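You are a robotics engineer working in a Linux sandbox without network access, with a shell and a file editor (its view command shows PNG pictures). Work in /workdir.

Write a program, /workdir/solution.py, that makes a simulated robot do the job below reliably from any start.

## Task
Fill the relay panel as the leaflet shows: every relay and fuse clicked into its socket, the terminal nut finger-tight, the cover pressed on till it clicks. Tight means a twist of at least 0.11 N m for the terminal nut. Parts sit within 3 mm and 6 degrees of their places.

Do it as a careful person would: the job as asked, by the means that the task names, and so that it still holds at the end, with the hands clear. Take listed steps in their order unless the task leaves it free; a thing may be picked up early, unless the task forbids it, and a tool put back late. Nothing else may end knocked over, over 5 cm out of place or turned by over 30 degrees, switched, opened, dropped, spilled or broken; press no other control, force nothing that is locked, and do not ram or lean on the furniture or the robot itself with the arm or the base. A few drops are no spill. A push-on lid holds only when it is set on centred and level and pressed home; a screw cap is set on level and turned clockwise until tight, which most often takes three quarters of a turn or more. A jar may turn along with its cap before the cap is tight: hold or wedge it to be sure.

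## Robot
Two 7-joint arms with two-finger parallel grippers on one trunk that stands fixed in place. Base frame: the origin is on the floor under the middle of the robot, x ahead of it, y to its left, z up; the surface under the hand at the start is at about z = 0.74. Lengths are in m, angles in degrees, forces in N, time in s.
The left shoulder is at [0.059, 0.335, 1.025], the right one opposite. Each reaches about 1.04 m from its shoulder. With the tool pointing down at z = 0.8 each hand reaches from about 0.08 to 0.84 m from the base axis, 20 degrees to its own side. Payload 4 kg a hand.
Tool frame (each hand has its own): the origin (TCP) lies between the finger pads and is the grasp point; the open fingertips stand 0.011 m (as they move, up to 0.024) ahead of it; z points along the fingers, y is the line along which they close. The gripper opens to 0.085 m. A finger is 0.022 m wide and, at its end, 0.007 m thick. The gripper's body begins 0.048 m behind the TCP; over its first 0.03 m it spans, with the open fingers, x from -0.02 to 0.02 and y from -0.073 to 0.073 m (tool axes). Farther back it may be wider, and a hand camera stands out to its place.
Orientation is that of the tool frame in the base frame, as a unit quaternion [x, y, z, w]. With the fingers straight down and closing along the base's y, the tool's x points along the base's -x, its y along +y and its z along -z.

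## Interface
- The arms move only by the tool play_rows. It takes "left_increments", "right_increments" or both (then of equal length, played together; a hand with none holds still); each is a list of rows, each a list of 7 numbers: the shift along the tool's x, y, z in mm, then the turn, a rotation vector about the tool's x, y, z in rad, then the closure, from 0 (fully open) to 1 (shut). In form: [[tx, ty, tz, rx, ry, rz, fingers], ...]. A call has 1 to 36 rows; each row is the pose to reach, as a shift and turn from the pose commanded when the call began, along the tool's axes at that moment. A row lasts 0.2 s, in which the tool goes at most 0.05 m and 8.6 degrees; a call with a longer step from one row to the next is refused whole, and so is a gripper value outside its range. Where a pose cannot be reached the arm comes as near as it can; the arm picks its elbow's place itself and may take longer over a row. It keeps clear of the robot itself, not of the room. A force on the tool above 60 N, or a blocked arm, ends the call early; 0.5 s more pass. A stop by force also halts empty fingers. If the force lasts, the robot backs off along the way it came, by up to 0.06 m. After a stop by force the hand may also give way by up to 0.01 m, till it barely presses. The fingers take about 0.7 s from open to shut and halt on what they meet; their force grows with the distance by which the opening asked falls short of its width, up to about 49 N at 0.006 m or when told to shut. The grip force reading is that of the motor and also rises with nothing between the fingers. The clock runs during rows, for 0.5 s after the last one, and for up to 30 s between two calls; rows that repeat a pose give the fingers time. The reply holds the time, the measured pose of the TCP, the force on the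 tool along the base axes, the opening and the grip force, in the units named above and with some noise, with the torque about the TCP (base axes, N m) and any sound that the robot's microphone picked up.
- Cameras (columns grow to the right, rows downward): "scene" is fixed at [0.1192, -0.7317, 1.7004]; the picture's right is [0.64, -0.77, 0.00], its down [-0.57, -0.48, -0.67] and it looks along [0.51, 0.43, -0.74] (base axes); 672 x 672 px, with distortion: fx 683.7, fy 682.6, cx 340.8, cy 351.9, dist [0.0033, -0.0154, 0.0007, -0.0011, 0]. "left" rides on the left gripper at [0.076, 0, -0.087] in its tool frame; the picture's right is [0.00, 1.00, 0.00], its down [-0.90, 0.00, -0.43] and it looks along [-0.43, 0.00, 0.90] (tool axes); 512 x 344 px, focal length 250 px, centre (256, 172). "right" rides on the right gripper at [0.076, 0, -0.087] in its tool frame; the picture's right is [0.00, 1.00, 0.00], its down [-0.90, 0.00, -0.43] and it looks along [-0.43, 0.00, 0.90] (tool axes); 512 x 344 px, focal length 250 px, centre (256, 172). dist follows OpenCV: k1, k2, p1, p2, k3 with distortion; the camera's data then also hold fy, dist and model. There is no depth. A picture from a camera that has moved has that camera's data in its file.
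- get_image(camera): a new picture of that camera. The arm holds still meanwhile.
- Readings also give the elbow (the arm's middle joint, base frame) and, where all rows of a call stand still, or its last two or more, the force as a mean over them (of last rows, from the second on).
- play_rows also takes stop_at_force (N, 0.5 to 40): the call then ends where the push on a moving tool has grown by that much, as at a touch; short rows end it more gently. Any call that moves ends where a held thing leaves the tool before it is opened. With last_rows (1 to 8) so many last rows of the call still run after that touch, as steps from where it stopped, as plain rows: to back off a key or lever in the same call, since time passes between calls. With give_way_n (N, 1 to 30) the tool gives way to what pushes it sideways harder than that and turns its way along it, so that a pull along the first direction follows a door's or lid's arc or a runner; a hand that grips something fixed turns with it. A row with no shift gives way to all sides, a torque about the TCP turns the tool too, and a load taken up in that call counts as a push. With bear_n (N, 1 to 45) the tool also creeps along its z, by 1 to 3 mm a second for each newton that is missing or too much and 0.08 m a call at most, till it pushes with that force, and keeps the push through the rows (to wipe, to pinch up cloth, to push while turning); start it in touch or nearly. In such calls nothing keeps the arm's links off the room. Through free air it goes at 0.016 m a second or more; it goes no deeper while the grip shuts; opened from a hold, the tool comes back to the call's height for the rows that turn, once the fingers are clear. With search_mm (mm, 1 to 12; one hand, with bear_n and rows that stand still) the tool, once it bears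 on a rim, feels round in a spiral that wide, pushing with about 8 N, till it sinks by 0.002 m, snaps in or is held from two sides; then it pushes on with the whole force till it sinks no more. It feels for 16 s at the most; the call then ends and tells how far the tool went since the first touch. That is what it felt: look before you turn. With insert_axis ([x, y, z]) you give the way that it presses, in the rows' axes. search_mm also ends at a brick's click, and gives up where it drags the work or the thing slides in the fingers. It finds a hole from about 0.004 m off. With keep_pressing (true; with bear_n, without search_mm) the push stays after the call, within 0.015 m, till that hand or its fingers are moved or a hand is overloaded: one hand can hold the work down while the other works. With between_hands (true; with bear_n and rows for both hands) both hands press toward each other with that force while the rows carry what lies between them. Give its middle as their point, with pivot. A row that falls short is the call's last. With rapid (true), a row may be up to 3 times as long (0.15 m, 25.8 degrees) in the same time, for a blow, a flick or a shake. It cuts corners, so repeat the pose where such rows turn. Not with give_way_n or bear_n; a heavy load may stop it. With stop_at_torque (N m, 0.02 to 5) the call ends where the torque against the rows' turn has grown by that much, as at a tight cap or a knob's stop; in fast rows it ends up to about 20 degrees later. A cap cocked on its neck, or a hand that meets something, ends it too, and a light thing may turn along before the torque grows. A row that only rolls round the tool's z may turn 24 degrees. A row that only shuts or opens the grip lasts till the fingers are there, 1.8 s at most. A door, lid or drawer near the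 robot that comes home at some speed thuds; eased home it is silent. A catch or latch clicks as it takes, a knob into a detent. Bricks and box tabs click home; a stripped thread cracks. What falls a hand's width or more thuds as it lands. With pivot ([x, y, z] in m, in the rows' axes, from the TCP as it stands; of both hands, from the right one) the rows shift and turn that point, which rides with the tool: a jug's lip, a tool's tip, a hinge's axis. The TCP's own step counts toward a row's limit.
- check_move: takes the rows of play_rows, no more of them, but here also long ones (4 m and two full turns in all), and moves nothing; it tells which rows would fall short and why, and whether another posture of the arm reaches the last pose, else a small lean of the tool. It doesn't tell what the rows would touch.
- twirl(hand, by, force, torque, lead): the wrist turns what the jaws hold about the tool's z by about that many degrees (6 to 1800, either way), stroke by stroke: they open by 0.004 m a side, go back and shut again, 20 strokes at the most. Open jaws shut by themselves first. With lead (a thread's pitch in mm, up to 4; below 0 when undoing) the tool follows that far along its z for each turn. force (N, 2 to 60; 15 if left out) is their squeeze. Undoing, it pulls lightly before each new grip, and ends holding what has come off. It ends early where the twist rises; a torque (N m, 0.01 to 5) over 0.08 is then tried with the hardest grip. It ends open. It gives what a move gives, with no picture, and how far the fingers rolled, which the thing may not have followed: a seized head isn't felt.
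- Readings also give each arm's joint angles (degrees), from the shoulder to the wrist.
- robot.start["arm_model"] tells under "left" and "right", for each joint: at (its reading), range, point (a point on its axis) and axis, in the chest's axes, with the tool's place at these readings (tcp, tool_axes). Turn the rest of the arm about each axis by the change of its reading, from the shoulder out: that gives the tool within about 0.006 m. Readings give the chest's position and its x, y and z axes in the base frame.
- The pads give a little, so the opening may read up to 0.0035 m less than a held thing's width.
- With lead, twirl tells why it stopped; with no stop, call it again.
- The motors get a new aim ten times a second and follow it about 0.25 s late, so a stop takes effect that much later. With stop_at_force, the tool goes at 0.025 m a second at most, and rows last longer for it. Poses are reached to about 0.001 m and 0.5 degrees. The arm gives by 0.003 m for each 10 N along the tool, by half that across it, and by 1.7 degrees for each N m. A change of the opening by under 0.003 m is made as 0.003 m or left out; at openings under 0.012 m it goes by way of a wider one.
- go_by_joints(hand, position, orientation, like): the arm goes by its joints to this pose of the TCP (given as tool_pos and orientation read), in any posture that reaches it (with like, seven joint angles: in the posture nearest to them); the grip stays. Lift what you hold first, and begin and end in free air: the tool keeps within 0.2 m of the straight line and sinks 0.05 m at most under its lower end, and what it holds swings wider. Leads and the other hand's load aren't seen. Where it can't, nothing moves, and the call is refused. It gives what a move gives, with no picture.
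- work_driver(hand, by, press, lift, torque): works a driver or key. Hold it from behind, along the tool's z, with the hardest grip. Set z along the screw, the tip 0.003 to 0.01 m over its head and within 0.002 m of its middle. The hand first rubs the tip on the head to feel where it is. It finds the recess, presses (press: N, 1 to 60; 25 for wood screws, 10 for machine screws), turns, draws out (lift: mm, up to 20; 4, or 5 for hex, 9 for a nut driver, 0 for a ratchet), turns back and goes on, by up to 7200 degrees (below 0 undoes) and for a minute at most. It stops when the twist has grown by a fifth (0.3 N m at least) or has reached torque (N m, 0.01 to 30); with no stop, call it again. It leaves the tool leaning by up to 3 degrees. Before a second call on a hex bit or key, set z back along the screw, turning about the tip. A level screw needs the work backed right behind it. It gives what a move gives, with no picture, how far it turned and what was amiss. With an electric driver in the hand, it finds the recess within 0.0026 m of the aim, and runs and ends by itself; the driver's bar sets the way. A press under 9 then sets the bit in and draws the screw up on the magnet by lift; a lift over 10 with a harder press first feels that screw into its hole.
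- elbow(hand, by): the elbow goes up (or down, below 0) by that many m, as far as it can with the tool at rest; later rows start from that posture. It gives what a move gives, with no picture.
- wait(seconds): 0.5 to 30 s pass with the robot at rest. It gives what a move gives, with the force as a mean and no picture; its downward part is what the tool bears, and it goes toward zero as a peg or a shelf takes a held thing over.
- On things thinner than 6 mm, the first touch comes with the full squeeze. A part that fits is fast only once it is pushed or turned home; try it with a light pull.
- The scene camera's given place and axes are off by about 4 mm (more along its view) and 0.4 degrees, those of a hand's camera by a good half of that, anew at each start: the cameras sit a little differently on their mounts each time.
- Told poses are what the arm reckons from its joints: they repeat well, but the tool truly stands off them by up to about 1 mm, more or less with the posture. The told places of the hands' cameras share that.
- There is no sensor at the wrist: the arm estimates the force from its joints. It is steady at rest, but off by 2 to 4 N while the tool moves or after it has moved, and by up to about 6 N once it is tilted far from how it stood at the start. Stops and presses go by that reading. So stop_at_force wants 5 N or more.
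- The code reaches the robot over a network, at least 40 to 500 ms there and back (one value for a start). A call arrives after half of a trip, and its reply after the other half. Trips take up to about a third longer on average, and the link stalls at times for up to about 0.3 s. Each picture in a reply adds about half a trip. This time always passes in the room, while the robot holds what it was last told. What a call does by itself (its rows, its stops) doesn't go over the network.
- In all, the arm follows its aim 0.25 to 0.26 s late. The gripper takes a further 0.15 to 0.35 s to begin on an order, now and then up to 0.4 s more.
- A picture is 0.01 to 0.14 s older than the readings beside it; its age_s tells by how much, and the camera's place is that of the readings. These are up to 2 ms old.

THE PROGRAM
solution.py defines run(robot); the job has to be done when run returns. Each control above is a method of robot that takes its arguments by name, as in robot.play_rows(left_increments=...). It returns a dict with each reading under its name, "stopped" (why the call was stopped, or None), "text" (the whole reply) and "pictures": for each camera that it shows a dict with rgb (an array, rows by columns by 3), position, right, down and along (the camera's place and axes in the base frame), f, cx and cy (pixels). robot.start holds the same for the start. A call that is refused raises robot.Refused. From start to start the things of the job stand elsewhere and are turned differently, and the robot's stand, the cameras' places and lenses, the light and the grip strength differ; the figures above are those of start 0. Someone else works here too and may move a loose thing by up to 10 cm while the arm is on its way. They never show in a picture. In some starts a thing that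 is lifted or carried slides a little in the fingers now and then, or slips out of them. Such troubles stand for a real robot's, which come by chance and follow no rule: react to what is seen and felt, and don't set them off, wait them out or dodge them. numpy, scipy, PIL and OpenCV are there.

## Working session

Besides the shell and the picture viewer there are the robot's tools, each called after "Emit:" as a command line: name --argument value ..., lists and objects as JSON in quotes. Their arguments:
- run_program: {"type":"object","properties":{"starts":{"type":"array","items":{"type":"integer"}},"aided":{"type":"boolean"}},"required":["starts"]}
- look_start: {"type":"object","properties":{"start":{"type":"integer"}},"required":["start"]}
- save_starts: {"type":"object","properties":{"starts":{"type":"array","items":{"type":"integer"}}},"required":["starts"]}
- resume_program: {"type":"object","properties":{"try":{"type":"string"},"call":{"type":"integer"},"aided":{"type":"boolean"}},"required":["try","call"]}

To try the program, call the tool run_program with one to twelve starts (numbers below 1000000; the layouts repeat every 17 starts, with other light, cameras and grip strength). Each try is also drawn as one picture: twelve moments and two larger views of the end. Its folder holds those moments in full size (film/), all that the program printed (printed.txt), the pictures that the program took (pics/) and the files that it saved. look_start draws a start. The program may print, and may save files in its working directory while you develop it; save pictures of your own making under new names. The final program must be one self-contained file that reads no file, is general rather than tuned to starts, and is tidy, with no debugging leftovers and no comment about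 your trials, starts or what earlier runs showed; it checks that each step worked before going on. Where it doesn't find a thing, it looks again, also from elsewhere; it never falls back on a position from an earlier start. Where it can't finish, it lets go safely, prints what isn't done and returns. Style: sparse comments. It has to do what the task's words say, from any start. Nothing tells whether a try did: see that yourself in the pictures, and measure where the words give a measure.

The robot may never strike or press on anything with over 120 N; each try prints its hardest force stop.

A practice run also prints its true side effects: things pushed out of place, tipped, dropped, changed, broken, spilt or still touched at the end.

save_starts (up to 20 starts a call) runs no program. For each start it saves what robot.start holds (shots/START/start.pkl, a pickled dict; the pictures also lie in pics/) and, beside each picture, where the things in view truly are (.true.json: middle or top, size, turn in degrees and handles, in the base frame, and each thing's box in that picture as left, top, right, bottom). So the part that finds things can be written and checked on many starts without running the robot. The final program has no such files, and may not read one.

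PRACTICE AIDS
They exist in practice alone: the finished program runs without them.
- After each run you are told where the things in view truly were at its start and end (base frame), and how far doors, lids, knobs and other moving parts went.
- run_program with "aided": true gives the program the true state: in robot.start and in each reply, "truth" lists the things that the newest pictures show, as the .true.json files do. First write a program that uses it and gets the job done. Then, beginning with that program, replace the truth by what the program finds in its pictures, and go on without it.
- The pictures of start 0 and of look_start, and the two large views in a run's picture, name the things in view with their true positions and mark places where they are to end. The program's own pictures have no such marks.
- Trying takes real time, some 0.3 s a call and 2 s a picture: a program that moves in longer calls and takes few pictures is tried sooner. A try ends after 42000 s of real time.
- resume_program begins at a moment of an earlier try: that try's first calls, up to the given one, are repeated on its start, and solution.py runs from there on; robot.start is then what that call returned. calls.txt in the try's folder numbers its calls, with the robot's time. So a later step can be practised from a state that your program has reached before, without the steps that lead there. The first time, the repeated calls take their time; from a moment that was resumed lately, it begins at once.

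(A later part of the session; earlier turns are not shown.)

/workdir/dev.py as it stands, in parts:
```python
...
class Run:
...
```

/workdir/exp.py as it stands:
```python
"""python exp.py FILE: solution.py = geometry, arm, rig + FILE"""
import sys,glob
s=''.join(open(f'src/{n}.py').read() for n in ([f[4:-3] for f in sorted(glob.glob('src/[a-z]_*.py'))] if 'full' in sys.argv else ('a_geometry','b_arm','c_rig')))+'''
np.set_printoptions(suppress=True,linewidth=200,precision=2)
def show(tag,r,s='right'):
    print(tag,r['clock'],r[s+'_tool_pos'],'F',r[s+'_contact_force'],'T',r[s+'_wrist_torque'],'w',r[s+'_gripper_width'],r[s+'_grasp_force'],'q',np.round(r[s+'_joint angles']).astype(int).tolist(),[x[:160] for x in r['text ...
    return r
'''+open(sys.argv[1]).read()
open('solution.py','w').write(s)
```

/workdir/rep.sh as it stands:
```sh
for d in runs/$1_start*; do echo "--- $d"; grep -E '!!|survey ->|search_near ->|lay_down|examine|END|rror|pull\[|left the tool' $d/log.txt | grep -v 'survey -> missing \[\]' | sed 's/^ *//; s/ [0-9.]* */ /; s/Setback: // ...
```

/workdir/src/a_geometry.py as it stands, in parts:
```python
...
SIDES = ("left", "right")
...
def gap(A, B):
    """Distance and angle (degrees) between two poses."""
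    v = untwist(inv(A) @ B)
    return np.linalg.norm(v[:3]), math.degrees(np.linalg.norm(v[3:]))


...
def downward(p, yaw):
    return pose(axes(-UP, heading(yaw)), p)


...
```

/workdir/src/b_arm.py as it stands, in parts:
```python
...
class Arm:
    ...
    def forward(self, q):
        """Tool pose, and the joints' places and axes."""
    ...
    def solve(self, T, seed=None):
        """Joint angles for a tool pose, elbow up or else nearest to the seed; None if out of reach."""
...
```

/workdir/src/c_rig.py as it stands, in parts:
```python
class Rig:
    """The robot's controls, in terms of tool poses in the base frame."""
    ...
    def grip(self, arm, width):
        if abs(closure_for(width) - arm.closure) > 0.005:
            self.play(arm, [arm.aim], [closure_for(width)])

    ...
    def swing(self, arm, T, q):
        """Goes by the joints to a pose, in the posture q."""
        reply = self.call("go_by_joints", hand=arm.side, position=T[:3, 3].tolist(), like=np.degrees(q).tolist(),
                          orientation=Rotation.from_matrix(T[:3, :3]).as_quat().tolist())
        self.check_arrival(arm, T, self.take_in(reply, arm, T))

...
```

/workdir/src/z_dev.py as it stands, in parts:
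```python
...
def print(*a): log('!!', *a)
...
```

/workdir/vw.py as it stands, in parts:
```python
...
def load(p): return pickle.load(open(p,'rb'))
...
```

```bash
cd /workdir && awk '$1>=1150' runs/013_start16/log.txt | cut -c1-200 | sed 's/^ *//; s/ [0-9.]* */ /' | grep -v '^[0-9]* pick' | tail -42; grep -h -A8 'press_on' runs/013_start{4,6,7,8,10,11,12,13,14}/log.txt | grep -E 'note moved|wiggle|shove|feel' | cut -c1-150 | sed 's/^ *//; s/ [0-9.]* */ /'
```

```text
1197 . ['fingers rolled: 28.0', 'strokes: 2', 'stopped: the twist at the wrist rose to the torque asked for']
1197 . twirl the twist at the wrist rose to the torque asked for
1199 . ['fingers rolled: 2.0', 'strokes: 2', 'stopped: the twist at the wrist rose to the torque asked for']
1199 . twirl the twist at the wrist rose to the torque asked for
1199 note height=0.0082 depth=0.0077
1201 fit ==== black cover
1201 fetch_cover cover at [ 0.836 -0.462  0.778] q0.00 tilt0
1216 fetch_cover -> cover at [ 0.758 -0.444  0.775] q0.00 tilt1
1216 fetch_cover cover at [ 0.758 -0.444  0.775] q0.00 tilt1
1226 close_on -> 13.9 F[-1.5  0.2 -1.1]
1228 press_on right
1228 note height=0.91
1229 . play_rows stopped in row 1 (right hand): the held thing left the tool; the commanded pose is now the measured one
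1229 !! Setback: the cover slipped out of the right hand.
1229 fetch_cover None
1229 survey 
1276 survey -> missing []
1288 close_on -> 13.9 F[-3.3  0.1 -0.5]
1290 press_on right
1290 note height=0.96
1294 note moved=1.8204 by=[-0.4772 -0.8137  0.0982  0.0459 -0.0189 -0.0986]
1294 line_up -> correction [  0.   0. -15.]
1297 feel -> short 2.8 [ 0.1 -0.5  2.8]
1298 . play_rows  heard: snap
1298 shove -> off [ 1.2 -1.  -2.8] F[-8.5 -4.4 26.2]
1301 !! All parts are in, the nut is tight and the cover is on.
1303 END [ 0.6684 -0.1102] [([0.642, -0.222, 0.794], -45.0, 0)]
981 note moved=1.9237 by=[-1.3324  0.0121 -0.2786  0.1595  1.2426  0.3096]
985 shove -> off [ 0.1  0.2 -2.2] F[-2.4  0.4 -0.5]
1013 note moved=1.493 by=[-0.501  -0.528  -0.1849  0.2675  0.3795  0.074 ]
1017 shove -> off [ 0.9 -0.4 -1. ] F[-11.9  -4.4  39.7]
887 note moved=2.5886 by=[-1.1431 -0.7715 -0.3425  0.153   0.6927 -0.2534]
891 shove -> off [ 0.6 -0.1 -1.3] F[0.7 1.8 1.4]
872 note moved=1.4556 by=[-0.9494 -0.3762  0.2433  0.0165  0.2503 -0.0953]
876 shove -> off [ 0.9 -0.2 -1.1] F[-11.6  -5.6  31.6]
915 note moved=3.8715 by=[-2.0662  0.2198 -0.4976  0.0948  0.5616 -0.093 ]
918 feel -> short 2.0 [0.1 0.7 1.9]
919 shove -> off [-0.4  1.6 -2. ] F[-10.   -0.9  28.9]
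867 note moved=1.2284 by=[-0.7247 -0.3895  0.3308  0.1143 -0.0106  0.0919]
871 shove -> off [ 0.  -0.2 -1.1] F[-10.5  -6.5  32.8]
1035 note moved=1.9779 by=[ 0.1951  0.9751  0.2025  0.0774 -0.4985 -0.2316]
1038 feel -> short 2.1 [0.3 0.  2.1]
1039 shove -> off [-0.2  2.3 -1.9] F[-12.3  -0.3  38.5]
925 note moved=2.5357 by=[ 0.644   0.2104  0.9244  0.0712  0.4456 -0.4049]
928 feel -> short 1.4 [ 0.2 -1.4  0.1]
929 shove -> off [ 0.6 -2.3 -2.1] F[-12.1  -7.3  30.1]
1018 note moved=4.123 by=[-1.7717  0.2603 -0.9242 -0.1817 -0.1479  0.1307]
1022 shove -> off [ 0.2  0.3 -3.6] F[-9.5 -6.4 33.5]
```

```bash
cd /workdir; s() { echo "-- $1"; awk -v a=$2 -v b=$3 '$1>=a && $1<=b' runs/013_start$1/log.txt | cut -c1-190 | sed 's/^ *//; s/ [0-9.]* */ /' | grep -v '^[0-9]* pick'; }; s 13 85 108; s 15 130 155; s 9 48 70; s 10 360 394; s 8 280 315; grep -h -B3 'out of reach' runs/013_*/log.txt | cut -c1-190 | sed 's/^ *//; s/ [0-9.]* */ /' | grep -v '^--' | cut -c1-150
```

```text
-- 13
91 225.5   plan -> black relay at [ 0.5   -0.016  0.753] q0.49 tilt91 err [ 1.   0.5 -0.7] t90 left pass c1.0 w28 o44 lean1
95 234.5   close_on -> 28.1 F[-0.3  0.8  1.6]
97 237.8  hand_over left
104 251.7   measure_load -> black relay at [0.42  0.001 0.88 ] q0.42 tilt40 err [-0.   0.  -1.9] t44 in hand [-5.   0.  18.2] 85.0
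104 251.7  !! Setback: the black relay cannot be handed over as it is held.
104 251.7  hand_over left
107 257.6  !! Setback: the black relay cannot be handed over as it is held.
107 257.6  hand_over left
108 257.6  !! Setback: the black relay cannot be handed over as it is held.
108 257.6  lay_down left
-- 15
131 295.4 fit ==== purple relay
131 295.4  plan -> purple relay at [0.499 0.048 0.755] q0.57 tilt90 err [1.3 0.1 0.7] t90 left pass c1.4 w28 o44 lean0
131 295.4  pick purple relay
131 295.4   note height=1.02
140 311.3   plan -> purple relay at [0.499 0.048 0.753] q0.62 tilt91 err [ 0.6 -0.5 -0.7] t90 left pass c1.4 w28 o44 lean1
144 318.5   close_on -> 28.1 F[0.3 0.4 2.4]
146 321.1  hand_over left
151 331.4   measure_load -> purple relay at [0.42  0.003 0.88 ] q0.49 tilt41 err [ 0.1  1.1 -1.8] t44 in hand [-4.1  0.  17. ] 86.4
151 331.4  !! Setback: the purple relay cannot be handed over as it is held.
151 331.4  hand_over left
154 336.5  !! Setback: the purple relay cannot be handed over as it is held.
154 336.5  hand_over left
155 336.5  !! Setback: the purple relay cannot be handed over as it is held.
155 336.5  lay_down left
-- 9
53 119.7   plan -> grey relay at [0.513 0.361 0.754] q0.46 tilt92 err [-1.   0.9 -0.3] t90 left pass c0.9 w28 o44 lean2
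57 127.7   close_on -> 27.9 F[ 2.  -2.6 -1.1]
59 130.7  hand_over left
66 147.3   measure_load -> grey relay at [0.42  0.002 0.881] q0.41 tilt41 err [ 0.  -0.4 -1.5] t43 in hand [-6.   0.  17.8] 85.7
66 147.3  !! Setback: the grey relay cannot be handed over as it is held.
66 147.3  hand_over left
69 152.7  !! Setback: the grey relay cannot be handed over as it is held.
69 152.7  hand_over left
70 152.7  !! Setback: the grey relay cannot be handed over as it is held.
70 152.7  lay_down left
-- 10
362 771.4   measure_load -> orange fuse at [ 0.421 -0.003  0.876] q0.60 tilt51 err [-0.4  0.4  0.6] t49 in hand [-0.4  0.  18.3] 0.2
363 773.7  insert left
365 777.6    REFUSED go_by_joints it found no way there; nothing moved
366 777.6    REFUSED go_by_joints it found no way there; nothing moved
366 777.6    note height=0.91
367 777.6    REFUSED go_by_joints it found no way there; nothing moved
367 777.6    note detour=[ 0.61 -0.1   0.86]
368 777.6    REFUSED go_by_joints it found no way there; nothing moved
369 777.6    REFUSED go_by_joints it found no way there; nothing moved
369 777.6    note height=0.91
370 777.6    REFUSED go_by_joints it found no way there; nothing moved
370 777.6    note height=0.96
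372 780.7    REFUSED go_by_joints it found no way there; nothing moved
372 780.7    note height=1.02
374 782.4    REFUSED go_by_joints it found no way there; nothing moved
374 782.4    note height=1.09
376 783.9    REFUSED go_by_joints it found no way there; nothing moved
376 783.9    note detour=[0.42 0.3  1.  ]
376 783.9  !! Setback: the left arm finds no clear way.
376 783.9  insert left
377 783.9    REFUSED go_by_joints it found no way there; nothing moved
378 783.9    REFUSED go_by_joints it found no way there; nothing moved
378 783.9    note height=0.91
379 783.9    REFUSED go_by_joints it found no way there; nothing moved
379 783.9    note detour=[ 0.61 -0.1   0.86]
380 783.9    REFUSED go_by_joints it found no way there; nothing moved
381 783.9    REFUSED go_by_joints it found no way there; nothing moved
381 783.9    note height=0.91
382 783.9    REFUSED go_by_joints it found no way there; nothing moved
382 783.9    note height=0.96
383 783.9    REFUSED go_by_joints it found no way there; nothing moved
383 783.9    note height=1.02
384 783.9    REFUSED go_by_joints it found no way there; nothing moved
384 783.9    note height=1.09
385 783.9    REFUSED go_by_joints it found no way there; nothing moved
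385 783.9    note detour=[0.42 0.3  1.  ]
385 783.9  !! Setback: the left arm finds no clear way.
385 783.9  insert left
386 783.9    REFUSED go_by_joints it found no way there; nothing moved
387 783.9    REFUSED go_by_joints it found no way there; nothing moved
387 783.9    note height=0.91
388 783.9    REFUSED go_by_joints it found no way there; nothing moved
388 783.9    note detour=[ 0.61 -0.1   0.86]
389 783.9    REFUSED go_by_joints it found no way there; nothing moved
390 783.9    REFUSED go_by_joints it found no way there; nothing moved
390 783.9    note height=0.91
391 783.9    REFUSED go_by_joints it found no way there; nothing moved
391 783.9    note height=0.96
392 783.9    REFUSED go_by_joints it found no way there; nothing moved
392 783.9    note height=1.02
393 783.9    REFUSED go_by_joints it found no way there; nothing moved
393 783.9    note height=1.09
394 783.9    REFUSED go_by_joints it found no way there; nothing moved
394 783.9    note detour=[0.42 0.3  1.  ]
394 783.9  !! Setback: the left arm finds no clear way.
394 783.9  lay_down left
-- 8
283 570.1   measure_load -> red fuse at [0.42  0.003 0.875] q0.52 tilt50 err [-1.  -0.9  1.2] t48 in hand [ 0.6  0.  16.6] 0.4
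284 571.9  insert right
286 575.7    REFUSED go_by_joints it found no way there; nothing moved
287 575.7    REFUSED go_by_joints it found no way there; nothing moved
287 575.7    note height=0.91
288 575.7    REFUSED go_by_joints it found no way there; nothing moved
288 575.7    note detour=[0.61 0.1  0.86]
289 575.7    REFUSED go_by_joints it found no way there; nothing moved
290 575.7    REFUSED go_by_joints it found no way there; nothing moved
290 575.7    note height=0.91
291 575.7    REFUSED go_by_joints it found no way there; nothing moved
291 575.7    note height=0.96
293 577.8    REFUSED go_by_joints it found no way there; nothing moved
293 577.8    note height=1.02
295 579.1    REFUSED go_by_joints it found no way there; nothing moved
295 579.1    note height=1.09
297 580.3    REFUSED go_by_joints it found no way there; nothing moved
297 580.3    note detour=[ 0.42 -0.3   1.  ]
297 580.3  !! Setback: the right arm finds no clear way.
297 580.3  insert right
298 580.3    REFUSED go_by_joints it found no way there; nothing moved
299 580.3    REFUSED go_by_joints it found no way there; nothing moved
299 580.3    note height=0.91
300 580.3    REFUSED go_by_joints it found no way there; nothing moved
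300 580.3    note detour=[0.61 0.1  0.86]
301 580.3    REFUSED go_by_joints it found no way there; nothing moved
302 580.3    REFUSED go_by_joints it found no way there; nothing moved
302 580.3    note height=0.91
303 580.3    REFUSED go_by_joints it found no way there; nothing moved
303 580.3    note height=0.96
304 580.3    REFUSED go_by_joints it found no way there; nothing moved
304 580.3    note height=1.02
305 580.3    REFUSED go_by_joints it found no way there; nothing moved
305 580.3    note height=1.09
306 580.3    REFUSED go_by_joints it found no way there; nothing moved
306 580.3    note detour=[ 0.42 -0.3   1.  ]
306 580.3  !! Setback: the right arm finds no clear way.
306 580.3  insert right
307 580.3    REFUSED go_by_joints it found no way there; nothing moved
308 580.3    REFUSED go_by_joints it found no way there; nothing moved
308 580.3    note height=0.91
309 580.3    REFUSED go_by_joints it found no way there; nothing moved
309 580.3    note detour=[0.61 0.1  0.86]
310 580.3    REFUSED go_by_joints it found no way there; nothing moved
311 580.3    REFUSED go_by_joints it found no way there; nothing moved
311 580.3    note height=0.91
312 580.3    REFUSED go_by_joints it found no way there; nothing moved
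312 580.3    note height=0.96
313 580.3    REFUSED go_by_joints it found no way there; nothing moved
313 580.3    note height=1.02
314 580.3    REFUSED go_by_joints it found no way there; nothing moved
314 580.3    note height=1.09
315 580.3    REFUSED go_by_joints it found no way there; nothing moved
315 580.3    note detour=[ 0.42 -0.3   1.  ]
315 580.3  !! Setback: the right arm finds no clear way.
315 580.3  lay_down right
598 wiggle_in -> off [-0.1  0.9  4. ] F[-1.1  3.6  7.1]
599 . play_rows  heard: snap
599 shove -> off [-0.3  0.8  0. ] F[-11.4  -4.9  41.4]
602 !! Setback: the right hand did not get there (out of reach).
523 wiggle_in -> off [0.9 1.  4.5] F[-3.1 -6.4 10. ]
524 . play_rows  heard: snap
524 shove -> off [ 1.4  1.9 -2.2] F[-17.5 -12.6  41.8]
527 !! Setback: the right hand did not get there (out of reach).
554 plan -> green fuse at [0.794 0.146 0.744] q0.65 tilt89 err [-0.9  0.4 -0.1] t87 left drag c9.5 w0 o0 lean10 pull[-61. -51.   0.]
559 feel -> short 3.9 [0.6 0.  3.8]
561 feel -> short 1.9 [1.5 1.2 0.2]
569 !! Setback: the left hand did not get there (out of reach).
164 396.4   wiggle_in -> off [-0.   0.2  3.9] F[-3.   4.8 11. ]
165 400.2       . play_rows  heard: snap
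165 400.2   shove -> off [-0.   0.4  0.7] F[-15.3  -0.9  42.9]
168 405.4  !! Setback: the right hand did not get there (out of reach).
646 wiggle_in -> off [-0.6  0.1  2.9] F[ 0.3 -3.7 11.9]
647 . play_rows  heard: snap
647 shove -> off [0.1 0.2 0.2] F[-9.3  5.1 41.9]
650 !! Setback: the left hand did not get there (out of reach).
659 plan -> red fuse at [ 0.752 -0.137  0.744] q0.71 tilt89 err [-1.4 -1.   0.3] t87 right drag c9.5 w0 o0 lean10 pull[-19. -16.   0.]
664 feel -> short 3.6 [ 0.2 -0.2  3.6]
666 feel -> short 2.8 [ 1.7  2.3 -0.1]
674 !! Setback: the right hand did not get there (out of reach).
455 852.3   wiggle_in -> off [1.8 1.1 1. ] F[-6.4 -7.8 12.2]
456 855.9       . play_rows  heard: snap
456 855.9   shove -> off [ 1.8  2.1 -4.3] F[-16.4 -12.2  43.7]
459 860.2  !! Setback: the right hand did not get there (out of reach).
894 wiggle_in -> off [-0.2  1.1  2.7] F[-6.3 -4.3  8.6]
895 . play_rows  heard: snap
895 shove -> off [ 0.2  1.5 -2.9] F[-18.5  -9.   44. ]
898 !! Setback: the right hand did not get there (out of reach).
```

```bash
cd /workdir && cat > t.py <<'E'
from dev import *
def show(R,a,b,h):
    for i in range(a,b):
        n,kw,r=R.L[i]
        if n=='get_image': continue
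        if isinstance(r,str): print(i+1,'REF',kw['hand'],np.round(kw['position'],3),np.round(kw['like'])); continue
        k=[x for x in kw if 'incr' in x]
        print(i+1,n[:4],k and (k[0][0],len(kw[k[0]]),np.round(kw[k[0]][-1],2).tolist()),r[h+'_tool_pos'],r[h+'_contact_force'],r[h+'_gripper_width'],np.round(r[h+'_joint angles']).astype(int).tolist(),(r['stopped'] or '')[:40])
R=Run('013_start10'); show(R,357,368,'left'); print(R.L[363][2]['right_tool_pos'],R.L[363][2]['right_joint angles'])
show(R,597,604,'right')
R=Run('013_start6'); show(R,663,675,'right')
E
OMP_NUM_THREADS=1 python t.py; grep -h REFUSED runs/013_*/log.txt | cut -c13-140 | sed 's/^ *//' | sort | uniq -c
```

```text
358 play ('l', 1, [0.0, 0.0, 0.0, 0.0, 0.0, 0.0, 1.0]) [0.4193, 0.0152, 0.8899] [-0.5, -0.4, -1.4] 0.0091 [-15, 41, -38, 120, -67, 28, -131] 
359 play ('r', 1, [0.0, 0.0, 0.0, 0.0, 0.0, 0.0, 0.44]) [0.4202, 0.016, 0.8905] [-0.2, 0.2, -0.7] 0.0087 [-16, 42, -38, 121, -67, 28, -131] 
360 play ('r', 3, [0.0, 0.0, -60.0, 0.0, 0.0, 0.0, 0.44]) [0.4201, 0.0159, 0.8905] [-0.4, 0.4, -1.1] 0.0087 [-15, 42, -38, 121, -67, 28, -131] 
363 play ('l', 3, [0.0, 0.0, -45.0, 0.0, -0.0, 0.0, 1.0]) [0.4198, 0.0506, 0.9185] [0.7, -1.3, -1.3] 0.0087 [-19, 36, -35, 121, -61, 36, -136] 
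364 go_b [] [0.4196, 0.0507, 0.9188] [1.4, -0.7, -1.0] 0.0087 [-19, 35, -35, 121, -61, 36, -136] 
365 REF left [ 0.612 -0.097  0.862] [ 32.  68. -30.  28.  28.  87.  45.]
366 REF left [ 0.611 -0.097  0.87 ] [ 32.  68. -30.  28.  27.  88.  45.]
367 REF left [ 0.605 -0.097  0.91 ] [ 33.  66. -30.  24.  27.  93.  45.]
368 REF left [0.42 0.3  1.  ] [-20.  12. -30. 103.   7.  66.  78.]
[0.2896, -0.4807, 1.0206] [-55.6, -2.0, -21.0, 113.3, -0.9, 68.6, -0.8]
598 play ('r', 5, [0.0, 0.0, 0.0, 0.0, 0.0, 0.0, 1.0]) [0.5734, -0.0034, 0.8163] [-1.1, 3.6, 7.1] 0.0087 [20, 55, -27, 67, 25, 62, 42] 
599 play ('r', 15, [-0.37, -0.22, 26.0, 0.0, 0.0, 0.0, 1.0]) [0.5732, -0.0035, 0.8123] [-11.4, -4.9, 41.4] 0.0087 [20, 56, -27, 68, 25, 61, 42] 
600 play ('r', 1, [0.0, 0.0, 0.0, 0.0, 0.0, 0.0, 0.82]) [0.5732, -0.0036, 0.8124] [0.2, 0.5, -0.6] 0.0156 [20, 55, -27, 68, 25, 61, 42] 
601 play ('r', 2, [0.47, 0.38, -29.99, 0.0, 0.0, 0.0, 0.82]) [0.5731, -0.0071, 0.8134] [-1.2, -1.7, -0.1] 0.0156 [20, 56, -27, 67, 25, 63, 43] 
602 play ('r', 3, [2.79, -0.03, -48.85, 0.0, -0.0, 0.0, 0.82]) [0.5721, -0.0045, 0.8631] [0.9, 0.7, -1.0] 0.0156 [20, 52, -28, 64, 23, 69, 44] 
603 go_b [] [0.3017, -0.1639, 0.8359] [0.7, 1.5, 0.0] 0.0156 [14, 23, -29, 130, 24, 33, -18] 
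604 play ('r', 1, [0.0, 0.0, 0.0, 0.0, 0.0, 0.0, 0.47]) [0.3018, -0.1636, 0.8359] [0.8, 1.4, 0.1] 0.0456 [14, 23, -29, 130, 24, 33, -18] 
664 play ('r', 13, [-2.01, 0.56, 11.82, 0.0, 0.0, -0.0, 1.0]) [0.7601, -0.1436, 0.7728] [-2.8, -0.1, 6.9] 0.0 [5, 68, -30, 47, 32, 60, -29] 
665 play ('r', 1, [-0.33, 0.09, 1.97, 0.0, 0.0, 0.0, 1.0]) [0.7605, -0.1433, 0.7729] [-2.9, -0.4, 8.8] 0.0 [5, 68, -30, 47, 32, 60, -29] 
666 play ('r', 7, [-18.81, 15.97, -4.04, 0.0, 0.0, 0.0, 1.0]) [0.743, -0.1571, 0.7728] [0.9, 3.8, 8.8] 0.0 [3, 65, -29, 56, 32, 55, -30] 
667 play ('r', 2, [2.54, -0.75, -14.76, 0.0, 0.0, 0.0, 1.0]) [0.74, -0.1597, 0.7818] [0.0, 1.8, 1.6] 0.0 [3, 64, -29, 55, 31, 57, -30] 
668 play ('r', 4, [18.43, -15.92, -59.39, -0.0, -0.0, -0.0, 1.0]) [0.7488, -0.1459, 0.8447] [-0.7, 1.0, 2.6] 0.0 [5, 62, -30, 48, 29, 66, -28] 
669 play ('r', 3, [-74.03, 69.73, -35.72, 0.0, -0.0, -0.0, 1.0]) [0.6704, -0.2175, 0.8639] [-0.1, 0.0, 2.2] 0.0 [-7, 49, -33, 75, 30, 54, -30] 
671 play ('r', 4, [-0.97, -139.73, 5.72, 0.0, 0.0, -0.0, 1.0]) [0.6698, -0.0776, 0.8657] [-1.2, 1.6, 1.4] 0.0 [9, 53, -31, 64, 31, 60, -41] 
673 play ('r', 3, [75.0, 70.0, 0.0, 0.0, 0.0, 0.0, 1.0]) [0.7437, -0.1474, 0.8745] [0.5, 1.5, 2.8] 0.0 [4, 60, -31, 47, 29, 69, -28] 
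675 play ('r', 3, [-82.56, -60.88, -17.05, -0.05, -0.17, -0.0, 1.0]) [0.6592, -0.0874, 0.8797] [-0.4, 0.2, 2.1] 0.0 [12, 58, -30, 49, 26, 78, -34] 
    222 REFUSED go_by_joints it found no way there; nothing moved
```

```bash
cd /workdir && cat > t.py <<'E'
from dev import *
R=Run('013_start10')
for i in (598,599,600): print([l[:250] for l in R.L[i][2]['text'].splitlines() if not l.startswith(('left','right_','right j','chest','clock'))], R.L[i][2]['clock'])
ok=[];no=[]
for d in sorted(glob.glob('runs/013_*')):
    st,L=load(d+'/record.pkl'); last=st; prev=None
    for i,(n,kw,r) in enumerate(L):
        if n=='go_by_joints':
            h=kw['hand']; q=np.array(last[h+'_joint angles']); dq=np.array(kw['like'])-q
            if isinstance(r,str):
                if prev!=(d,tuple(q)): no.append((d[9:],i+1,h[0],q.round().astype(int).tolist(),dq.round().astype(int).tolist(),np.round(last[h+'_tool_pos'],2),np.round(kw['position'],2)))
                prev=(d,tuple(q))
            else: ok.append(np.abs(dq))
        if n!='get_image' and not isinstance(r,str): last=r
ok=np.array(ok); print(len(ok),np.percentile(ok,[90,99,100],axis=0).round(), (ok[:,6]>180).sum())
print(len(no))
for x in no[::2]: print(*x)
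E
OMP_NUM_THREADS=1 python t.py
```

```text
['heard: snap'] 1251.5
[] 1253.8
[] 1255.0
1748 [[ 75.  53.  10.  68.  83.  36. 156.]
 [ 92.  68.  39.  91.  99.  55. 251.]
 [201.  82. 111. 106. 140.  69. 335.]] 82
147
start10 365 l [-19, 35, -35, 121, -61, 36, -136] [51, 33, 5, -93, 89, 51, 181] [0.42 0.05 0.92] [ 0.61 -0.1   0.86]
start10 374 l [-19, 21, -32, 114, -54, 51, -154] [-2, -10, 2, -13, 60, 18, 233] [0.42 0.05 1.02] [0.42 0.3  1.02]
start10 465 l [27, 48, -30, 80, 30, 58, 103] [-34, -13, 0, 38, -91, -28, -156] [ 0.48 -0.05  0.84] [0.42 0.01 0.89]
start10 469 l [26, 43, -33, 75, 27, 67, 106] [-32, -11, 4, 43, -86, -34, -162] [ 0.48 -0.05  0.91] [0.42 0.01 0.91]
start10 473 l [27, 39, -35, 62, 24, 83, 111] [-30, -20, 12, 47, -74, -34, -186] [ 0.48 -0.05  1.02] [0.42 0.01 1.02]
start11 365 l [0, 36, -36, 108, 25, 43, 107] [-4, -4, 6, 9, -75, -15, -174] [0.43 0.13 0.84] [0.42 0.01 0.9 ]
start11 369 l [-4, 30, -41, 103, 19, 55, 112] [0, 1, 12, 13, -68, -24, -181] [0.43 0.14 0.91] [0.42 0.01 0.91]
start11 373 l [-7, 22, -45, 91, 13, 72, 116] [8, -5, 23, 16, -55, -23, -201] [0.43 0.14 1.02] [0.42 0.01 1.02]
start11 474 r [23, 41, -27, 94, 26, 51, 99] [-30, -6, -3, 25, -88, -21, -152] [ 0.45 -0.02  0.84] [ 0.42 -0.01  0.89]
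start11 478 r [22, 36, -30, 89, 23, 62, 102] [-28, -3, 1, 29, -82, -29, -158] [ 0.45 -0.02  0.91] [ 0.42 -0.01  0.91]
start11 482 r [21, 30, -33, 76, 19, 78, 107] [-23, -11, 10, 33, -68, -29, -182] [ 0.45 -0.02  1.02] [ 0.42 -0.01  1.02]
start11 623 l [-6, 72, -22, 22, 21, 88, 51] [0, -37, -8, 97, -82, -58, -104] [0.77 0.36 0.83] [0.42 0.01 0.89]
start12 143 l [25, 67, -27, 30, 35, 82, 104] [-34, -29, -3, 90, -105, -49, -145] [0.71 0.01 0.87] [0.42 0.02 0.89]
start12 147 l [26, 59, -28, 31, 34, 90, 104] [-34, -31, 0, 86, -95, -48, -160] [0.67 0.01 0.96] [0.42 0.02 0.96]
start12 358 l [24, 42, -30, 93, 32, 52, 73] [-31, -7, 0, 25, -93, -22, -126] [0.45 0.01 0.84] [0.42 0.01 0.89]
start12 475 l [48, 63, -34, 42, 32, 82, 148] [-55, -27, 4, 77, -94, -52, -200] [ 0.42 -0.23  0.87] [0.42 0.01 0.89]
start12 479 l [51, 60, -34, 28, 31, 96, 152] [-56, -35, 8, 86, -85, -55, -217] [ 0.42 -0.23  0.96] [0.42 0.01 0.96]
start12 620 l [-26, 48, -33, 123, -72, 44, -112] [58, 13, 3, -87, 98, 42, 153] [0.42 0.06 0.91] [ 0.57 -0.1   0.91]
start12 628 l [-28, 30, -36, 119, -66, 55, -134] [8, -19, 6, -18, 72, 15, 213] [0.42 0.06 1.02] [0.42 0.3  1.02]
start13 289 l [8, 71, -32, 27, 30, 83, 159] [-14, -36, 1, 92, -92, -53, -211] [0.76 0.16 0.84] [0.42 0.01 0.89]
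start13 293 l [6, 61, -32, 36, 29, 84, 156] [-12, -28, 4, 81, -88, -52, -211] [0.72 0.16 0.91] [0.42 0.01 0.91]
start13 621 l [10, 32, -32, 115, 27, 40, 127] [-17, 3, 2, 4, -88, -10, -180] [0.38 0.12 0.84] [0.42 0.01 0.89]
start13 625 l [5, 25, -38, 109, 20, 52, 134] [-11, 8, 9, 9, -79, -20, -190] [0.38 0.12 0.91] [0.42 0.01 0.91]
start13 629 l [2, 16, -41, 97, 12, 71, 142] [-5, 2, 18, 13, -61, -21, -217] [0.38 0.12 1.02] [0.42 0.01 1.02]
start13 754 l [6, 38, -30, 103, 29, 45, 91] [-13, -3, 0, 16, -91, -15, -144] [0.48 0.13 0.84] [0.42 0.01 0.89]
start13 758 l [3, 32, -35, 97, 24, 56, 96] [-9, 1, 6, 20, -83, -23, -152] [0.48 0.13 0.91] [0.42 0.01 0.91]
start13 762 l [1, 25, -38, 86, 18, 73, 102] [-4, -6, 15, 24, -68, -24, -177] [0.48 0.13 1.02] [0.42 0.01 1.02]
start14 395 l [-2, 32, -30, 114, 31, 40, 72] [-5, 3, 0, 4, -91, -10, -125] [0.44 0.22 0.84] [0.42 0.01 0.89]
start14 399 l [-7, 24, -36, 109, 23, 52, 80] [1, 8, 7, 9, -82, -20, -136] [0.44 0.22 0.91] [0.42 0.01 0.91]
start14 403 l [-11, 16, -39, 96, 15, 70, 88] [8, 2, 16, 13, -65, -21, -164] [0.44 0.22 1.02] [0.42 0.01 1.02]
start14 496 l [34, 52, -29, 71, 29, 61, 114] [-40, -17, -1, 47, -90, -31, -166] [ 0.47 -0.1   0.84] [0.42 0.01 0.89]
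start14 500 l [33, 47, -31, 66, 27, 70, 116] [-39, -15, 2, 51, -86, -38, -172] [ 0.47 -0.1   0.91] [0.42 0.01 0.91]
start14 504 l [35, 43, -32, 53, 25, 87, 120] [-38, -25, 10, 57, -74, -37, -196] [ 0.47 -0.11  1.02] [0.42 0.01 1.02]
start14 572 l [43, 56, -29, 62, 30, 67, 92] [-50, -21, -1, 57, -91, -37, -145] [ 0.43 -0.18  0.84] [0.42 0.01 0.89]
start14 576 l [44, 52, -30, 56, 28, 77, 95] [-50, -20, 2, 62, -87, -44, -151] [ 0.43 -0.18  0.91] [0.42 0.01 0.91]
start14 580 l [46, 49, -31, 40, 27, 94, 100] [-49, -31, 8, 70, -76, -44, -175] [ 0.43 -0.18  1.02] [0.42 0.01 1.02]
start15 77 r [-12, 42, -28, 99, -38, 59, 20] [44, 28, -1, -75, 78, 17, 114] [ 0.44 -0.05  0.93] [0.71 0.1  0.87]
start16 101 l [29, 48, -31, 80, 26, 59, 116] [-36, -13, 1, 38, -87, -29, -169] [ 0.44 -0.07  0.84] [0.42 0.01 0.89]
start16 105 l [28, 43, -33, 75, 24, 68, 118] [-34, -11, 4, 43, -83, -36, -175] [ 0.44 -0.07  0.91] [0.42 0.01 0.91]
start16 109 l [29, 39, -35, 62, 21, 84, 122] [-32, -20, 13, 47, -70, -35, -197] [ 0.44 -0.07  1.02] [0.42 0.01 1.02]
start16 406 l [7, 72, -29, 23, 28, 85, 156] [-14, -37, -1, 95, -89, -55, -208] [0.77 0.18 0.84] [0.42 0.01 0.89]
start16 410 l [5, 61, -30, 35, 26, 85, 152] [-11, -29, 1, 83, -86, -52, -208] [0.73 0.18 0.91] [0.42 0.01 0.91]
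start16 414 l [5, 51, -31, 36, 24, 94, 151] [-8, -33, 8, 74, -74, -44, -227] [0.69 0.18 1.02] [0.42 0.01 1.02]
start16 692 l [-16, 28, -34, 123, 28, 35, 82] [9, 7, 4, -5, -89, -5, -134] [0.4  0.27 0.84] [0.42 0.01 0.89]
start16 696 l [-23, 19, -42, 118, 18, 48, 91] [17, 13, 13, 0, -77, -15, -147] [0.4  0.27 0.91] [0.42 0.01 0.91]
start16 700 l [-30, 9, -45, 104, 8, 68, 102] [27, 9, 22, 5, -57, -18, -178] [0.4  0.27 1.02] [0.42 0.01 1.02]
start16 1057 l [12, 73, -24, 20, 20, 79, 13] [-16, -40, -6, 96, -70, -51, -80] [0.79 0.1  0.84] [0.42 0.01 0.9 ]
start4 407 l [16, 41, -35, 89, 28, 56, 76] [-23, -6, 5, 29, -89, -26, -129] [0.47 0.02 0.87] [0.42 0.01 0.89]
start4 411 l [15, 36, -38, 81, 24, 69, 80] [-20, -10, 12, 34, -78, -29, -146] [0.47 0.02 0.96] [0.42 0.01 0.96]
start4 415 l [17, 31, -40, 63, 20, 90, 84] [-19, -18, 18, 39, -66, -31, -170] [0.47 0.02 1.09] [0.42 0.01 1.09]
start4 459 l [24, 65, -27, 35, 35, 78, 112] [-33, -27, -3, 85, -105, -46, -152] [0.71 0.   0.87] [0.42 0.02 0.89]
start4 463 l [25, 57, -28, 35, 34, 86, 112] [-33, -29, 0, 82, -95, -45, -168] [0.67 0.   0.96] [0.42 0.02 0.96]
start6 568 r [23, 45, -34, 89, 26, 58, 146] [-27, -12, 4, 27, -76, -29, -213] [0.42 0.01 0.84] [ 0.42 -0.01  0.9 ]
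start6 572 r [21, 40, -37, 84, 23, 68, 149] [-24, -9, 8, 31, -71, -37, -218] [0.42 0.01 0.91] [ 0.42 -0.01  0.91]
start6 576 r [21, 34, -40, 72, 19, 84, 152] [-20, -17, 18, 35, -61, -35, -237] [0.42 0.01 1.02] [ 0.42 -0.01  1.02]
start6 708 r [9, 74, -32, 19, 26, 90, 86] [-13, -41, 2, 98, -76, -61, -153] [ 0.75 -0.14  0.84] [ 0.42 -0.01  0.9 ]
start7 405 r [-9, 24, -29, 114, -43, 41, 15] [-7, 3, -12, 11, -21, -8, -159] [ 0.42 -0.04  0.96] [ 0.37 -0.01  0.96]
start7 495 l [25, 42, -30, 85, 29, 59, 74] [-31, -7, 0, 33, -90, -29, -127] [ 0.47 -0.01  0.87] [0.42 0.01 0.89]
start7 499 l [24, 37, -32, 77, 25, 72, 78] [-29, -11, 6, 38, -79, -31, -144] [ 0.47 -0.01  0.96] [0.42 0.01 0.96]
start7 503 l [26, 33, -33, 58, 22, 92, 84] [-29, -20, 12, 44, -68, -33, -170] [ 0.47 -0.01  1.09] [0.42 0.01 1.09]
start8 293 r [-18, 28, -34, 118, -56, 41, -146] [-2, -16, 4, -15, 63, 25, 224] [ 0.42 -0.05  0.96] [ 0.42 -0.3   1.  ]
start8 297 r [-18, 14, -31, 106, -49, 61, -167] [-3, -5, 0, -16, 54, 21, 247] [ 0.42 -0.05  1.09] [ 0.42 -0.3   1.09]
start9 130 l [-14, 26, -35, 116, 21, 44, 137] [7, 9, 5, 3, -82, -14, -189] [0.42 0.25 0.87] [0.42 0.01 0.89]
start9 134 l [-19, 18, -40, 107, 13, 60, 144] [14, 8, 14, 8, -67, -19, -210] [0.42 0.25 0.96] [0.42 0.01 0.96]
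start9 138 l [-22, 11, -42, 89, 7, 82, 150] [20, 2, 21, 12, -52, -23, -236] [0.42 0.25 1.09] [0.42 0.01 1.09]
start9 183 l [31, 54, -32, 61, 26, 72, 128] [-38, -19, 2, 58, -87, -42, -181] [ 0.49 -0.11  0.87] [0.42 0.01 0.89]
start9 187 l [32, 50, -34, 51, 24, 85, 131] [-37, -25, 8, 64, -78, -44, -196] [ 0.49 -0.11  0.96] [0.42 0.01 0.96]
start9 191 l [39, 51, -32, 23, 25, 109, 137] [-41, -38, 11, 79, -70, -50, -223] [ 0.49 -0.11  1.09] [0.42 0.01 1.09]
start9 277 l [13, 34, -35, 103, 23, 51, 138] [-20, 1, 5, 16, -85, -21, -190] [0.4  0.06 0.87] [0.42 0.01 0.89]
start9 281 l [10, 27, -39, 95, 17, 65, 143] [-15, -2, 12, 20, -71, -24, -209] [0.4  0.06 0.96] [0.42 0.01 0.96]
start9 285 l [10, 22, -41, 77, 13, 86, 147] [-12, -9, 20, 25, -58, -27, -233] [0.4  0.06 1.09] [0.42 0.01 1.09]
start9 862 l [19, 37, -29, 94, 24, 53, 98] [-25, -2, -1, 24, -85, -23, -150] [0.45 0.04 0.87] [0.42 0.01 0.89]
start9 866 l [17, 31, -32, 86, 20, 67, 102] [-21, -6, 6, 28, -74, -27, -168] [0.45 0.04 0.96] [0.42 0.01 0.96]
start9 870 l [17, 26, -34, 68, 16, 88, 106] [-20, -13, 13, 33, -62, -29, -192] [0.45 0.04 1.09] [0.42 0.01 1.09]
```

```bash
cd /workdir && cat > t.py <<'E'
from dev import *
rows=[]
for d in sorted(glob.glob('runs/013_*')):
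    st,L=load(d+'/record.pkl'); last=st; A={s:Arm(st,s) for s in SIDES}; prev=None
    for i,(n,kw,r) in enumerate(L):
        if n=='go_by_joints':
            h=kw['hand']; q=np.radians(last[h+'_joint angles']); q1=np.radians(kw['like']); ref=isinstance(r,str)
            if np.abs(q1-q).max()>1.0 or ref:
                P=[A[h].forward(x)[0] for x in np.linspace(q,q1,21)]; pl=np.array([T[:3,3] for T in P])
                rot=sum(gap(a,b)[1] for a,b in zip(P,P[1:])); stray=np.linalg.norm(pl-np.linspace(pl[0],pl[-1],21),axis=1).max()
                rows.append((ref,last[h+'_grasp_force']>10 and last[h+'_gripper_width']>.004,rot,gap(P[0],P[-1])[1],stray,min(pl[0,2],pl[-1,2])-pl[:,2].min()))
        if n!='get_image' and not isinstance(r,str): last=r
rows=np.array(rows,float)
for ref in (0,1):
  for held in (0,1):
    x=rows[(rows[:,0]==ref)&(rows[:,1]==held)]
    if len(x): print('refused',ref,'held',held,len(x),'rot',np.percentile(x[:,2],[0,5,50,95,100]).round(),'extra',np.percentile(x[:,2]-x[:,3],[0,5,50,95,100]).round(),'stray',np.percentile(x[:,4],[0,50,100]).round(3),'sag',x[:,5].max().round(3))
x=rows[(rows[:,0]==1)&(rows[:,2]<190)]; print(x)
E
OMP_NUM_THREADS=1 python t.py
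```

```text
refused 0 held 0 819 rot [  3.  18.  90. 205. 360.] extra [  0.   0.   0.  50. 360.] stray [0.001 0.061 0.18 ] sag 0.021
refused 0 held 1 417 rot [  9.  50. 101. 269. 317.] extra [  0.   1.   5. 171. 261.] stray [0.003 0.057 0.15 ] sag 0.04
refused 1 held 1 222 rot [134. 212. 268. 285. 304.] extra [  0.  61. 166. 200. 236.] stray [0.005 0.051 0.119] sag 0.037
[[  1.      1.    155.338 146.054   0.119   0.   ]
 [  1.      1.    184.138 179.609   0.04    0.017]
 [  1.      1.    184.132 179.609   0.04    0.018]
 [  1.      1.    183.923 179.609   0.044   0.034]
 [  1.      1.    183.604 179.74    0.041   0.037]
 [  1.      1.    133.898 128.391   0.084   0.   ]
 [  1.      1.    180.595 179.855   0.022   0.   ]
 [  1.      1.    180.474 179.857   0.014   0.   ]
 [  1.      1.    180.416 179.848   0.008   0.   ]
 [  1.      1.    180.355 179.893   0.005   0.   ]]
```

```bash
cd /workdir; cat > t.py <<'E'
from dev import *
def show(R,a,b,h):
    for i in range(a,b):
        n,kw,r=R.L[i]
        if n=='get_image' or isinstance(r,str): continue
        k=[x for x in kw if 'incr' in x]
        print(i+1,r['clock'],n[:4],k and (len(kw[k[0]]),np.round(kw[k[0]][-1],1).tolist()[:3]),r[h+'_tool_pos'],r[h+'_contact_force'],r[h+'_gripper_width'],r[h+'_grasp_force'],(r['stopped'] or '')[:200])
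    print()
show(Run('013_start11'),522,527,'right'); show(Run('013_start6'),163,168,'right'); show(Run('013_start7'),454,459,'right');
n=0
for d in sorted(glob.glob('runs/013_*')):
    st,L=load(d+'/record.pkl'); o=[]
    for i,(n,kw,r) in enumerate(L):
        if kw.get('stop_at_force')==40:
            h='left' if 'left_increments' in kw else 'right'; z=[L[j][2][h+'_tool_pos'][2] for j in range(i-1,i+3) if h+'_tool_pos' in L[j][2]]
            o.append(f"{'S' if r['stopped'] else '-'}{r[h+'_contact_force'][2]:.0f}:"+'/'.join(f'{x*1e3:.0f}' for x in np.diff(z)))
    print(d[9:],*o)
E
OMP_NUM_THREADS=1 python t.py
```

```text
523 1045.1 play (5, [0.0, 0.0, 0.0]) [0.6115, -0.0856, 0.8139] [-3.1, -6.4, 10.0] 0.0087 47.5 
524 1048.8 play (15, [-0.1, -0.0, 26.0]) [0.612, -0.0847, 0.8072] [-17.5, -12.6, 41.8] 0.0087 48.5 
525 1050.9 play (1, [0.0, 0.0, 0.0]) [0.6118, -0.0848, 0.8072] [-1.8, 0.8, 0.6] 0.0163 0.0 
526 1052.1 play (3, [-0.2, -0.1, -30.0]) [0.6117, -0.0802, 0.812] [-0.9, 1.4, 0.0] 0.0163 0.1 
527 1053.5 play (3, [6.4, 0.3, -47.4]) [0.6115, -0.0875, 0.8595] [1.0, 2.1, 0.5] 0.0163 0.0 

164 396.4 play (5, [0.0, 0.0, 0.0]) [0.6659, -0.0966, 0.8194] [-3.0, 4.8, 11.0] 0.0282 40.9 
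165 400.2 play (15, [-0.1, 0.2, 26.0]) [0.6659, -0.0964, 0.8162] [-15.3, -0.9, 42.9] 0.0282 40.2 
166 402.4 play (1, [0.0, 0.0, 0.0]) [0.6659, -0.0965, 0.8161] [0.7, 0.7, 3.3] 0.0326 0.1 
167 403.9 play (3, [0.1, -0.1, -30.0]) [0.6658, -0.0993, 0.8146] [-0.6, 2.1, 1.0] 0.0333 1.7 
168 405.4 play (3, [-0.7, -3.4, -50.9]) [0.6663, -0.0986, 0.868] [-1.5, 1.2, 1.9] 0.0326 0.0 

455 852.3 play (5, [0.0, 0.0, 0.0]) [0.6127, -0.1408, 0.8124] [-6.4, -7.8, 12.2] 0.009 41.9 
456 855.9 play (15, [-0.3, -0.2, 26.0]) [0.6127, -0.1398, 0.8071] [-16.4, -12.2, 43.7] 0.009 42.2 
457 857.9 play (1, [0.0, 0.0, 0.0]) [0.6124, -0.1398, 0.8071] [0.1, 0.9, 1.9] 0.0164 0.2 
458 859.1 play (3, [0.0, 0.0, -30.0]) [0.6136, -0.1342, 0.8122] [1.2, 1.3, -2.7] 0.0164 0.1 
459 860.2 play (3, [7.3, 2.4, -49.3]) [0.6109, -0.1409, 0.8611] [0.7, 2.1, -1.2] 0.0164 0.0 

start10 S5:-5/0/30 -41:-4/0/1 S3:-3/0/29 -29:-4/-0/46
start11 -42:-7/0/5 -33:-2/0/40
start12 -38:-4/0/43
start13 -30:-2/0/42
start14 -34:-3/0/46
start15
start16 -26:-6/0/48
start4 S-0:-2/0/66
start6 -43:-3/-0/-2 -42:-3/0/-3 -40:-2/0/42
start7 -44:-5/0/5 S1:-2/-1/67
start8 -32:-1/-0/41
start9 -44:-6/0/5
```

```bash
cd /workdir && cat > e1.py <<'E'
def run(robot):
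    rig=Rig(robot); a=rig.arms[1]
    def p(tag,r): print(tag,r['clock'],np.round(np.array(r['right_tool_pos'])*1e3,1),r['right_contact_force'],r['right_gripper_width'],(r['stopped'] or '')[:60]); return r
    T=downward((0.5,-0.42,0.80),0); rig.swing(a,T,a.solve(T)); rig.grip(a,0)
    rows=lambda z0,z1,n,c=1:[[0,0,z0+(z1-z0)*k/n,0,0,0,c] for k in range(1,n+1)]
    for mode in 'ABC':
        p(mode+' touch',robot.play_rows(right_increments=rows(0,50,20),stop_at_force=8))
        p('pre',robot.play_rows(right_increments=rows(0,4,2)))
        p('shove',robot.play_rows(right_increments=rows(0,22,13),stop_at_force=40))
        p('wait',robot.wait(seconds=1))
        if mode=='A': p('back',robot.play_rows(right_increments=rows(0,-26,3)))
        if mode=='B': p('open',robot.play_rows(right_increments=rows(0,0,1,.85))); p('up10',robot.play_rows(right_increments=rows(0,-10,1,.85))); p('up30',robot.play_rows(right_increments=rows(0,-30,2,.85)))
        if mode=='C': p('still',robot.play_rows(right_increments=rows(0,0,2))); p('up10',robot.play_rows(right_increments=rows(0,-10,1))); p('up30',robot.play_rows(right_increments=rows(0,-30,2)))
        p('joints',robot.go_by_joints(hand='right',position=T[:3,3].tolist(),orientation=Rotation.from_matrix(T[:3,:3]).as_quat().tolist()))
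        robot.play_rows(right_increments=rows(0,0,1))
E
python exp.py e1.py
```

```text
(no output)
```

Emit:
run_program --starts '[15]'

```text
start 15: the program ran to its end; ended at 46 s after 27 calls; force stops 0; side effects: fp lid is still touched; picture: runs/015_start15/film.png
truly, at the start (base frame, m): grey panel relay middle [0.477, 0.394, 0.754], turned -23.0 degrees; black panel relay middle [0.695, 0.481, 0.754], turned -161.0 degrees; purple panel relay middle [0.498, 0.048, 0.754], turned 32.0 degrees; black panel relay middle [0.761, 0.248, 0.758], turned -18.0 degrees; grey panel relay middle [0.493, 0.3, 0.754], turned 174.0 degrees; green thirty amp fuse middle [0.556, 0.267, 0.747], turned 39.0 degrees; blue sixty amp fuse middle [0.437, 0.155, 0.744], turned 111.0 degrees; yellow twenty amp fuse middle [0.818, 0.413, 0.744], turned 57.0 degrees; red fifty amp fuse middle [0.672, 0.359, 0.752], turned -8.0 degrees; orange forty amp fuse middle [0.586, 0.36, 0.765], turned -112.0 degrees; red fifty amp fuse middle [0.562, -0.109, 0.744], turned -102.0 degrees; yellow twenty amp fuse middle [0.697, 0.156, 0.748], turned -67.0 degrees; orange forty amp fuse middle [0.748, 0.147, 0.752], turned 7.0 degrees; green thirty amp fuse middle [0.761, 0.171, 0.744], turned -21.0 degrees; blue sixty amp fuse middle [0.571, 0.176, 0.75], turned -43.0 degrees; terminal nut middle [0.718, -0.286, 0.749], turned -158.0 degrees
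truly, at the end (base frame, m): grey panel relay middle [0.477, 0.394, 0.754], turned -23.0 degrees; black panel relay middle [0.695, 0.481, 0.754], turned -161.0 degrees; purple panel relay middle [0.498, 0.048, 0.754], turned 32.0 degrees; black panel relay middle [0.761, 0.248, 0.758], turned -18.0 degrees; grey panel relay middle [0.493, 0.3, 0.754], turned 174.0 degrees; green thirty amp fuse middle [0.556, 0.267, 0.747], turned 39.0 degrees; blue sixty amp fuse middle [0.437, 0.155, 0.744], turned 111.0 degrees; yellow twenty amp fuse middle [0.818, 0.413, 0.744], turned 57.0 degrees; red fifty amp fuse middle [0.672, 0.359, 0.752], turned -8.0 degrees; orange forty amp fuse middle [0.586, 0.36, 0.765], turned -112.0 degrees; red fifty amp fuse middle [0.562, -0.109, 0.744], turned -102.0 degrees; yellow twenty amp fuse middle [0.697, 0.156, 0.748], turned -67.0 degrees; orange forty amp fuse middle [0.748, 0.147, 0.752], turned 7.0 degrees; green thirty amp fuse middle [0.761, 0.171, 0.744], turned -21.0 degrees; blue sixty amp fuse middle [0.571, 0.176, 0.75], turned -43.0 degrees; terminal nut middle [0.718, -0.286, 0.749], turned -158.0 degrees
A touch 12.5 [ 505.5 -420.2  815.7] [-0.4, 0.7, 1.3] 0.0 stopped in row 3 (right hand): the force on the tool changed
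pre 13.5 [ 506.  -420.2  815.7] [-2.3, 0.8, 8.8] 0.0 
shove 16.7 [ 505.7 -421.   815.7] [-2.2, 0.4, 4.7] 0.0 stopped in row 13 (right hand): the force on the tool change
wait 18.3 [ 505.2 -421.   816. ] [-1.5, 0.7, 4.0] 0.0 
back 19.2 [ 504.7 -420.4  834.3] [0.1, 0.9, 0.0] 0.0 stopped in row 3 (right hand): the held thing left the tool;
joints 20.2 [ 503.3 -419.8  815.8] [-5.1, 1.6, 31.7] 0.0 
B touch 22.2 [ 503.8 -420.6  815.9] [-2.2, 0.8, 5.2] 0.0 stopped in row 3 (right hand): the force on the tool changed
pre 23.1 [ 503.8 -420.6  815.8] [-3.9, 1.2, 12.0] 0.0 
shove 26.4 [ 504.1 -421.9  816. ] [-2.9, 0.0, 6.4] 0.0 stopped in row 13 (right hand): the force on the tool change
wait 28.0 [ 504.1 -421.9  816. ] [-2.9, 0.0, 5.7] 0.0 
open 30.0 [ 504.7 -422.2  816.3] [0.8, 0.7, 2.1] 0.0127 
up10 30.7 [ 503.7 -421.1  824.4] [-0.5, 0.1, 0.0] 0.0127 
up30 31.7 [ 504.5 -420.6  854.7] [-0.2, 0.3, -0.7] 0.0127 
joints 32.9 [ 501.3 -419.4  816. ] [-5.8, 1.5, 34.1] 0.0132 
C touch 35.7 [ 505.5 -420.1  815.7] [-1.3, 0.1, 6.1] 0.0 stopped in row 3 (right hand): the force on the tool changed
pre 36.6 [ 505.5 -420.1  815.7] [-2.6, 0.4, 12.4] 0.0 
shove 39.9 [ 505.7 -421.2  815.9] [-1.8, -0.4, 7.0] 0.0 stopped in row 13 (right hand): the force on the tool change
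wait 41.5 [ 505.7 -421.2  815.9] [-0.7, -1.8, 5.8] 0.0 
still 42.5 [ 505.7 -421.2  815.9] [-0.8, -1.6, 5.9] 0.0 
up10 43.2 [ 505.6 -419.9  824.2] [0.5, 0.1, 0.1] 0.0 
up30 44.2 [ 505.2 -419.   854.9] [-0.2, 0.6, -0.4] 0.0 
joints 45.4 [ 501.7 -418.8  815.7] [-4.9, 3.8, 32.3] 0.0
```

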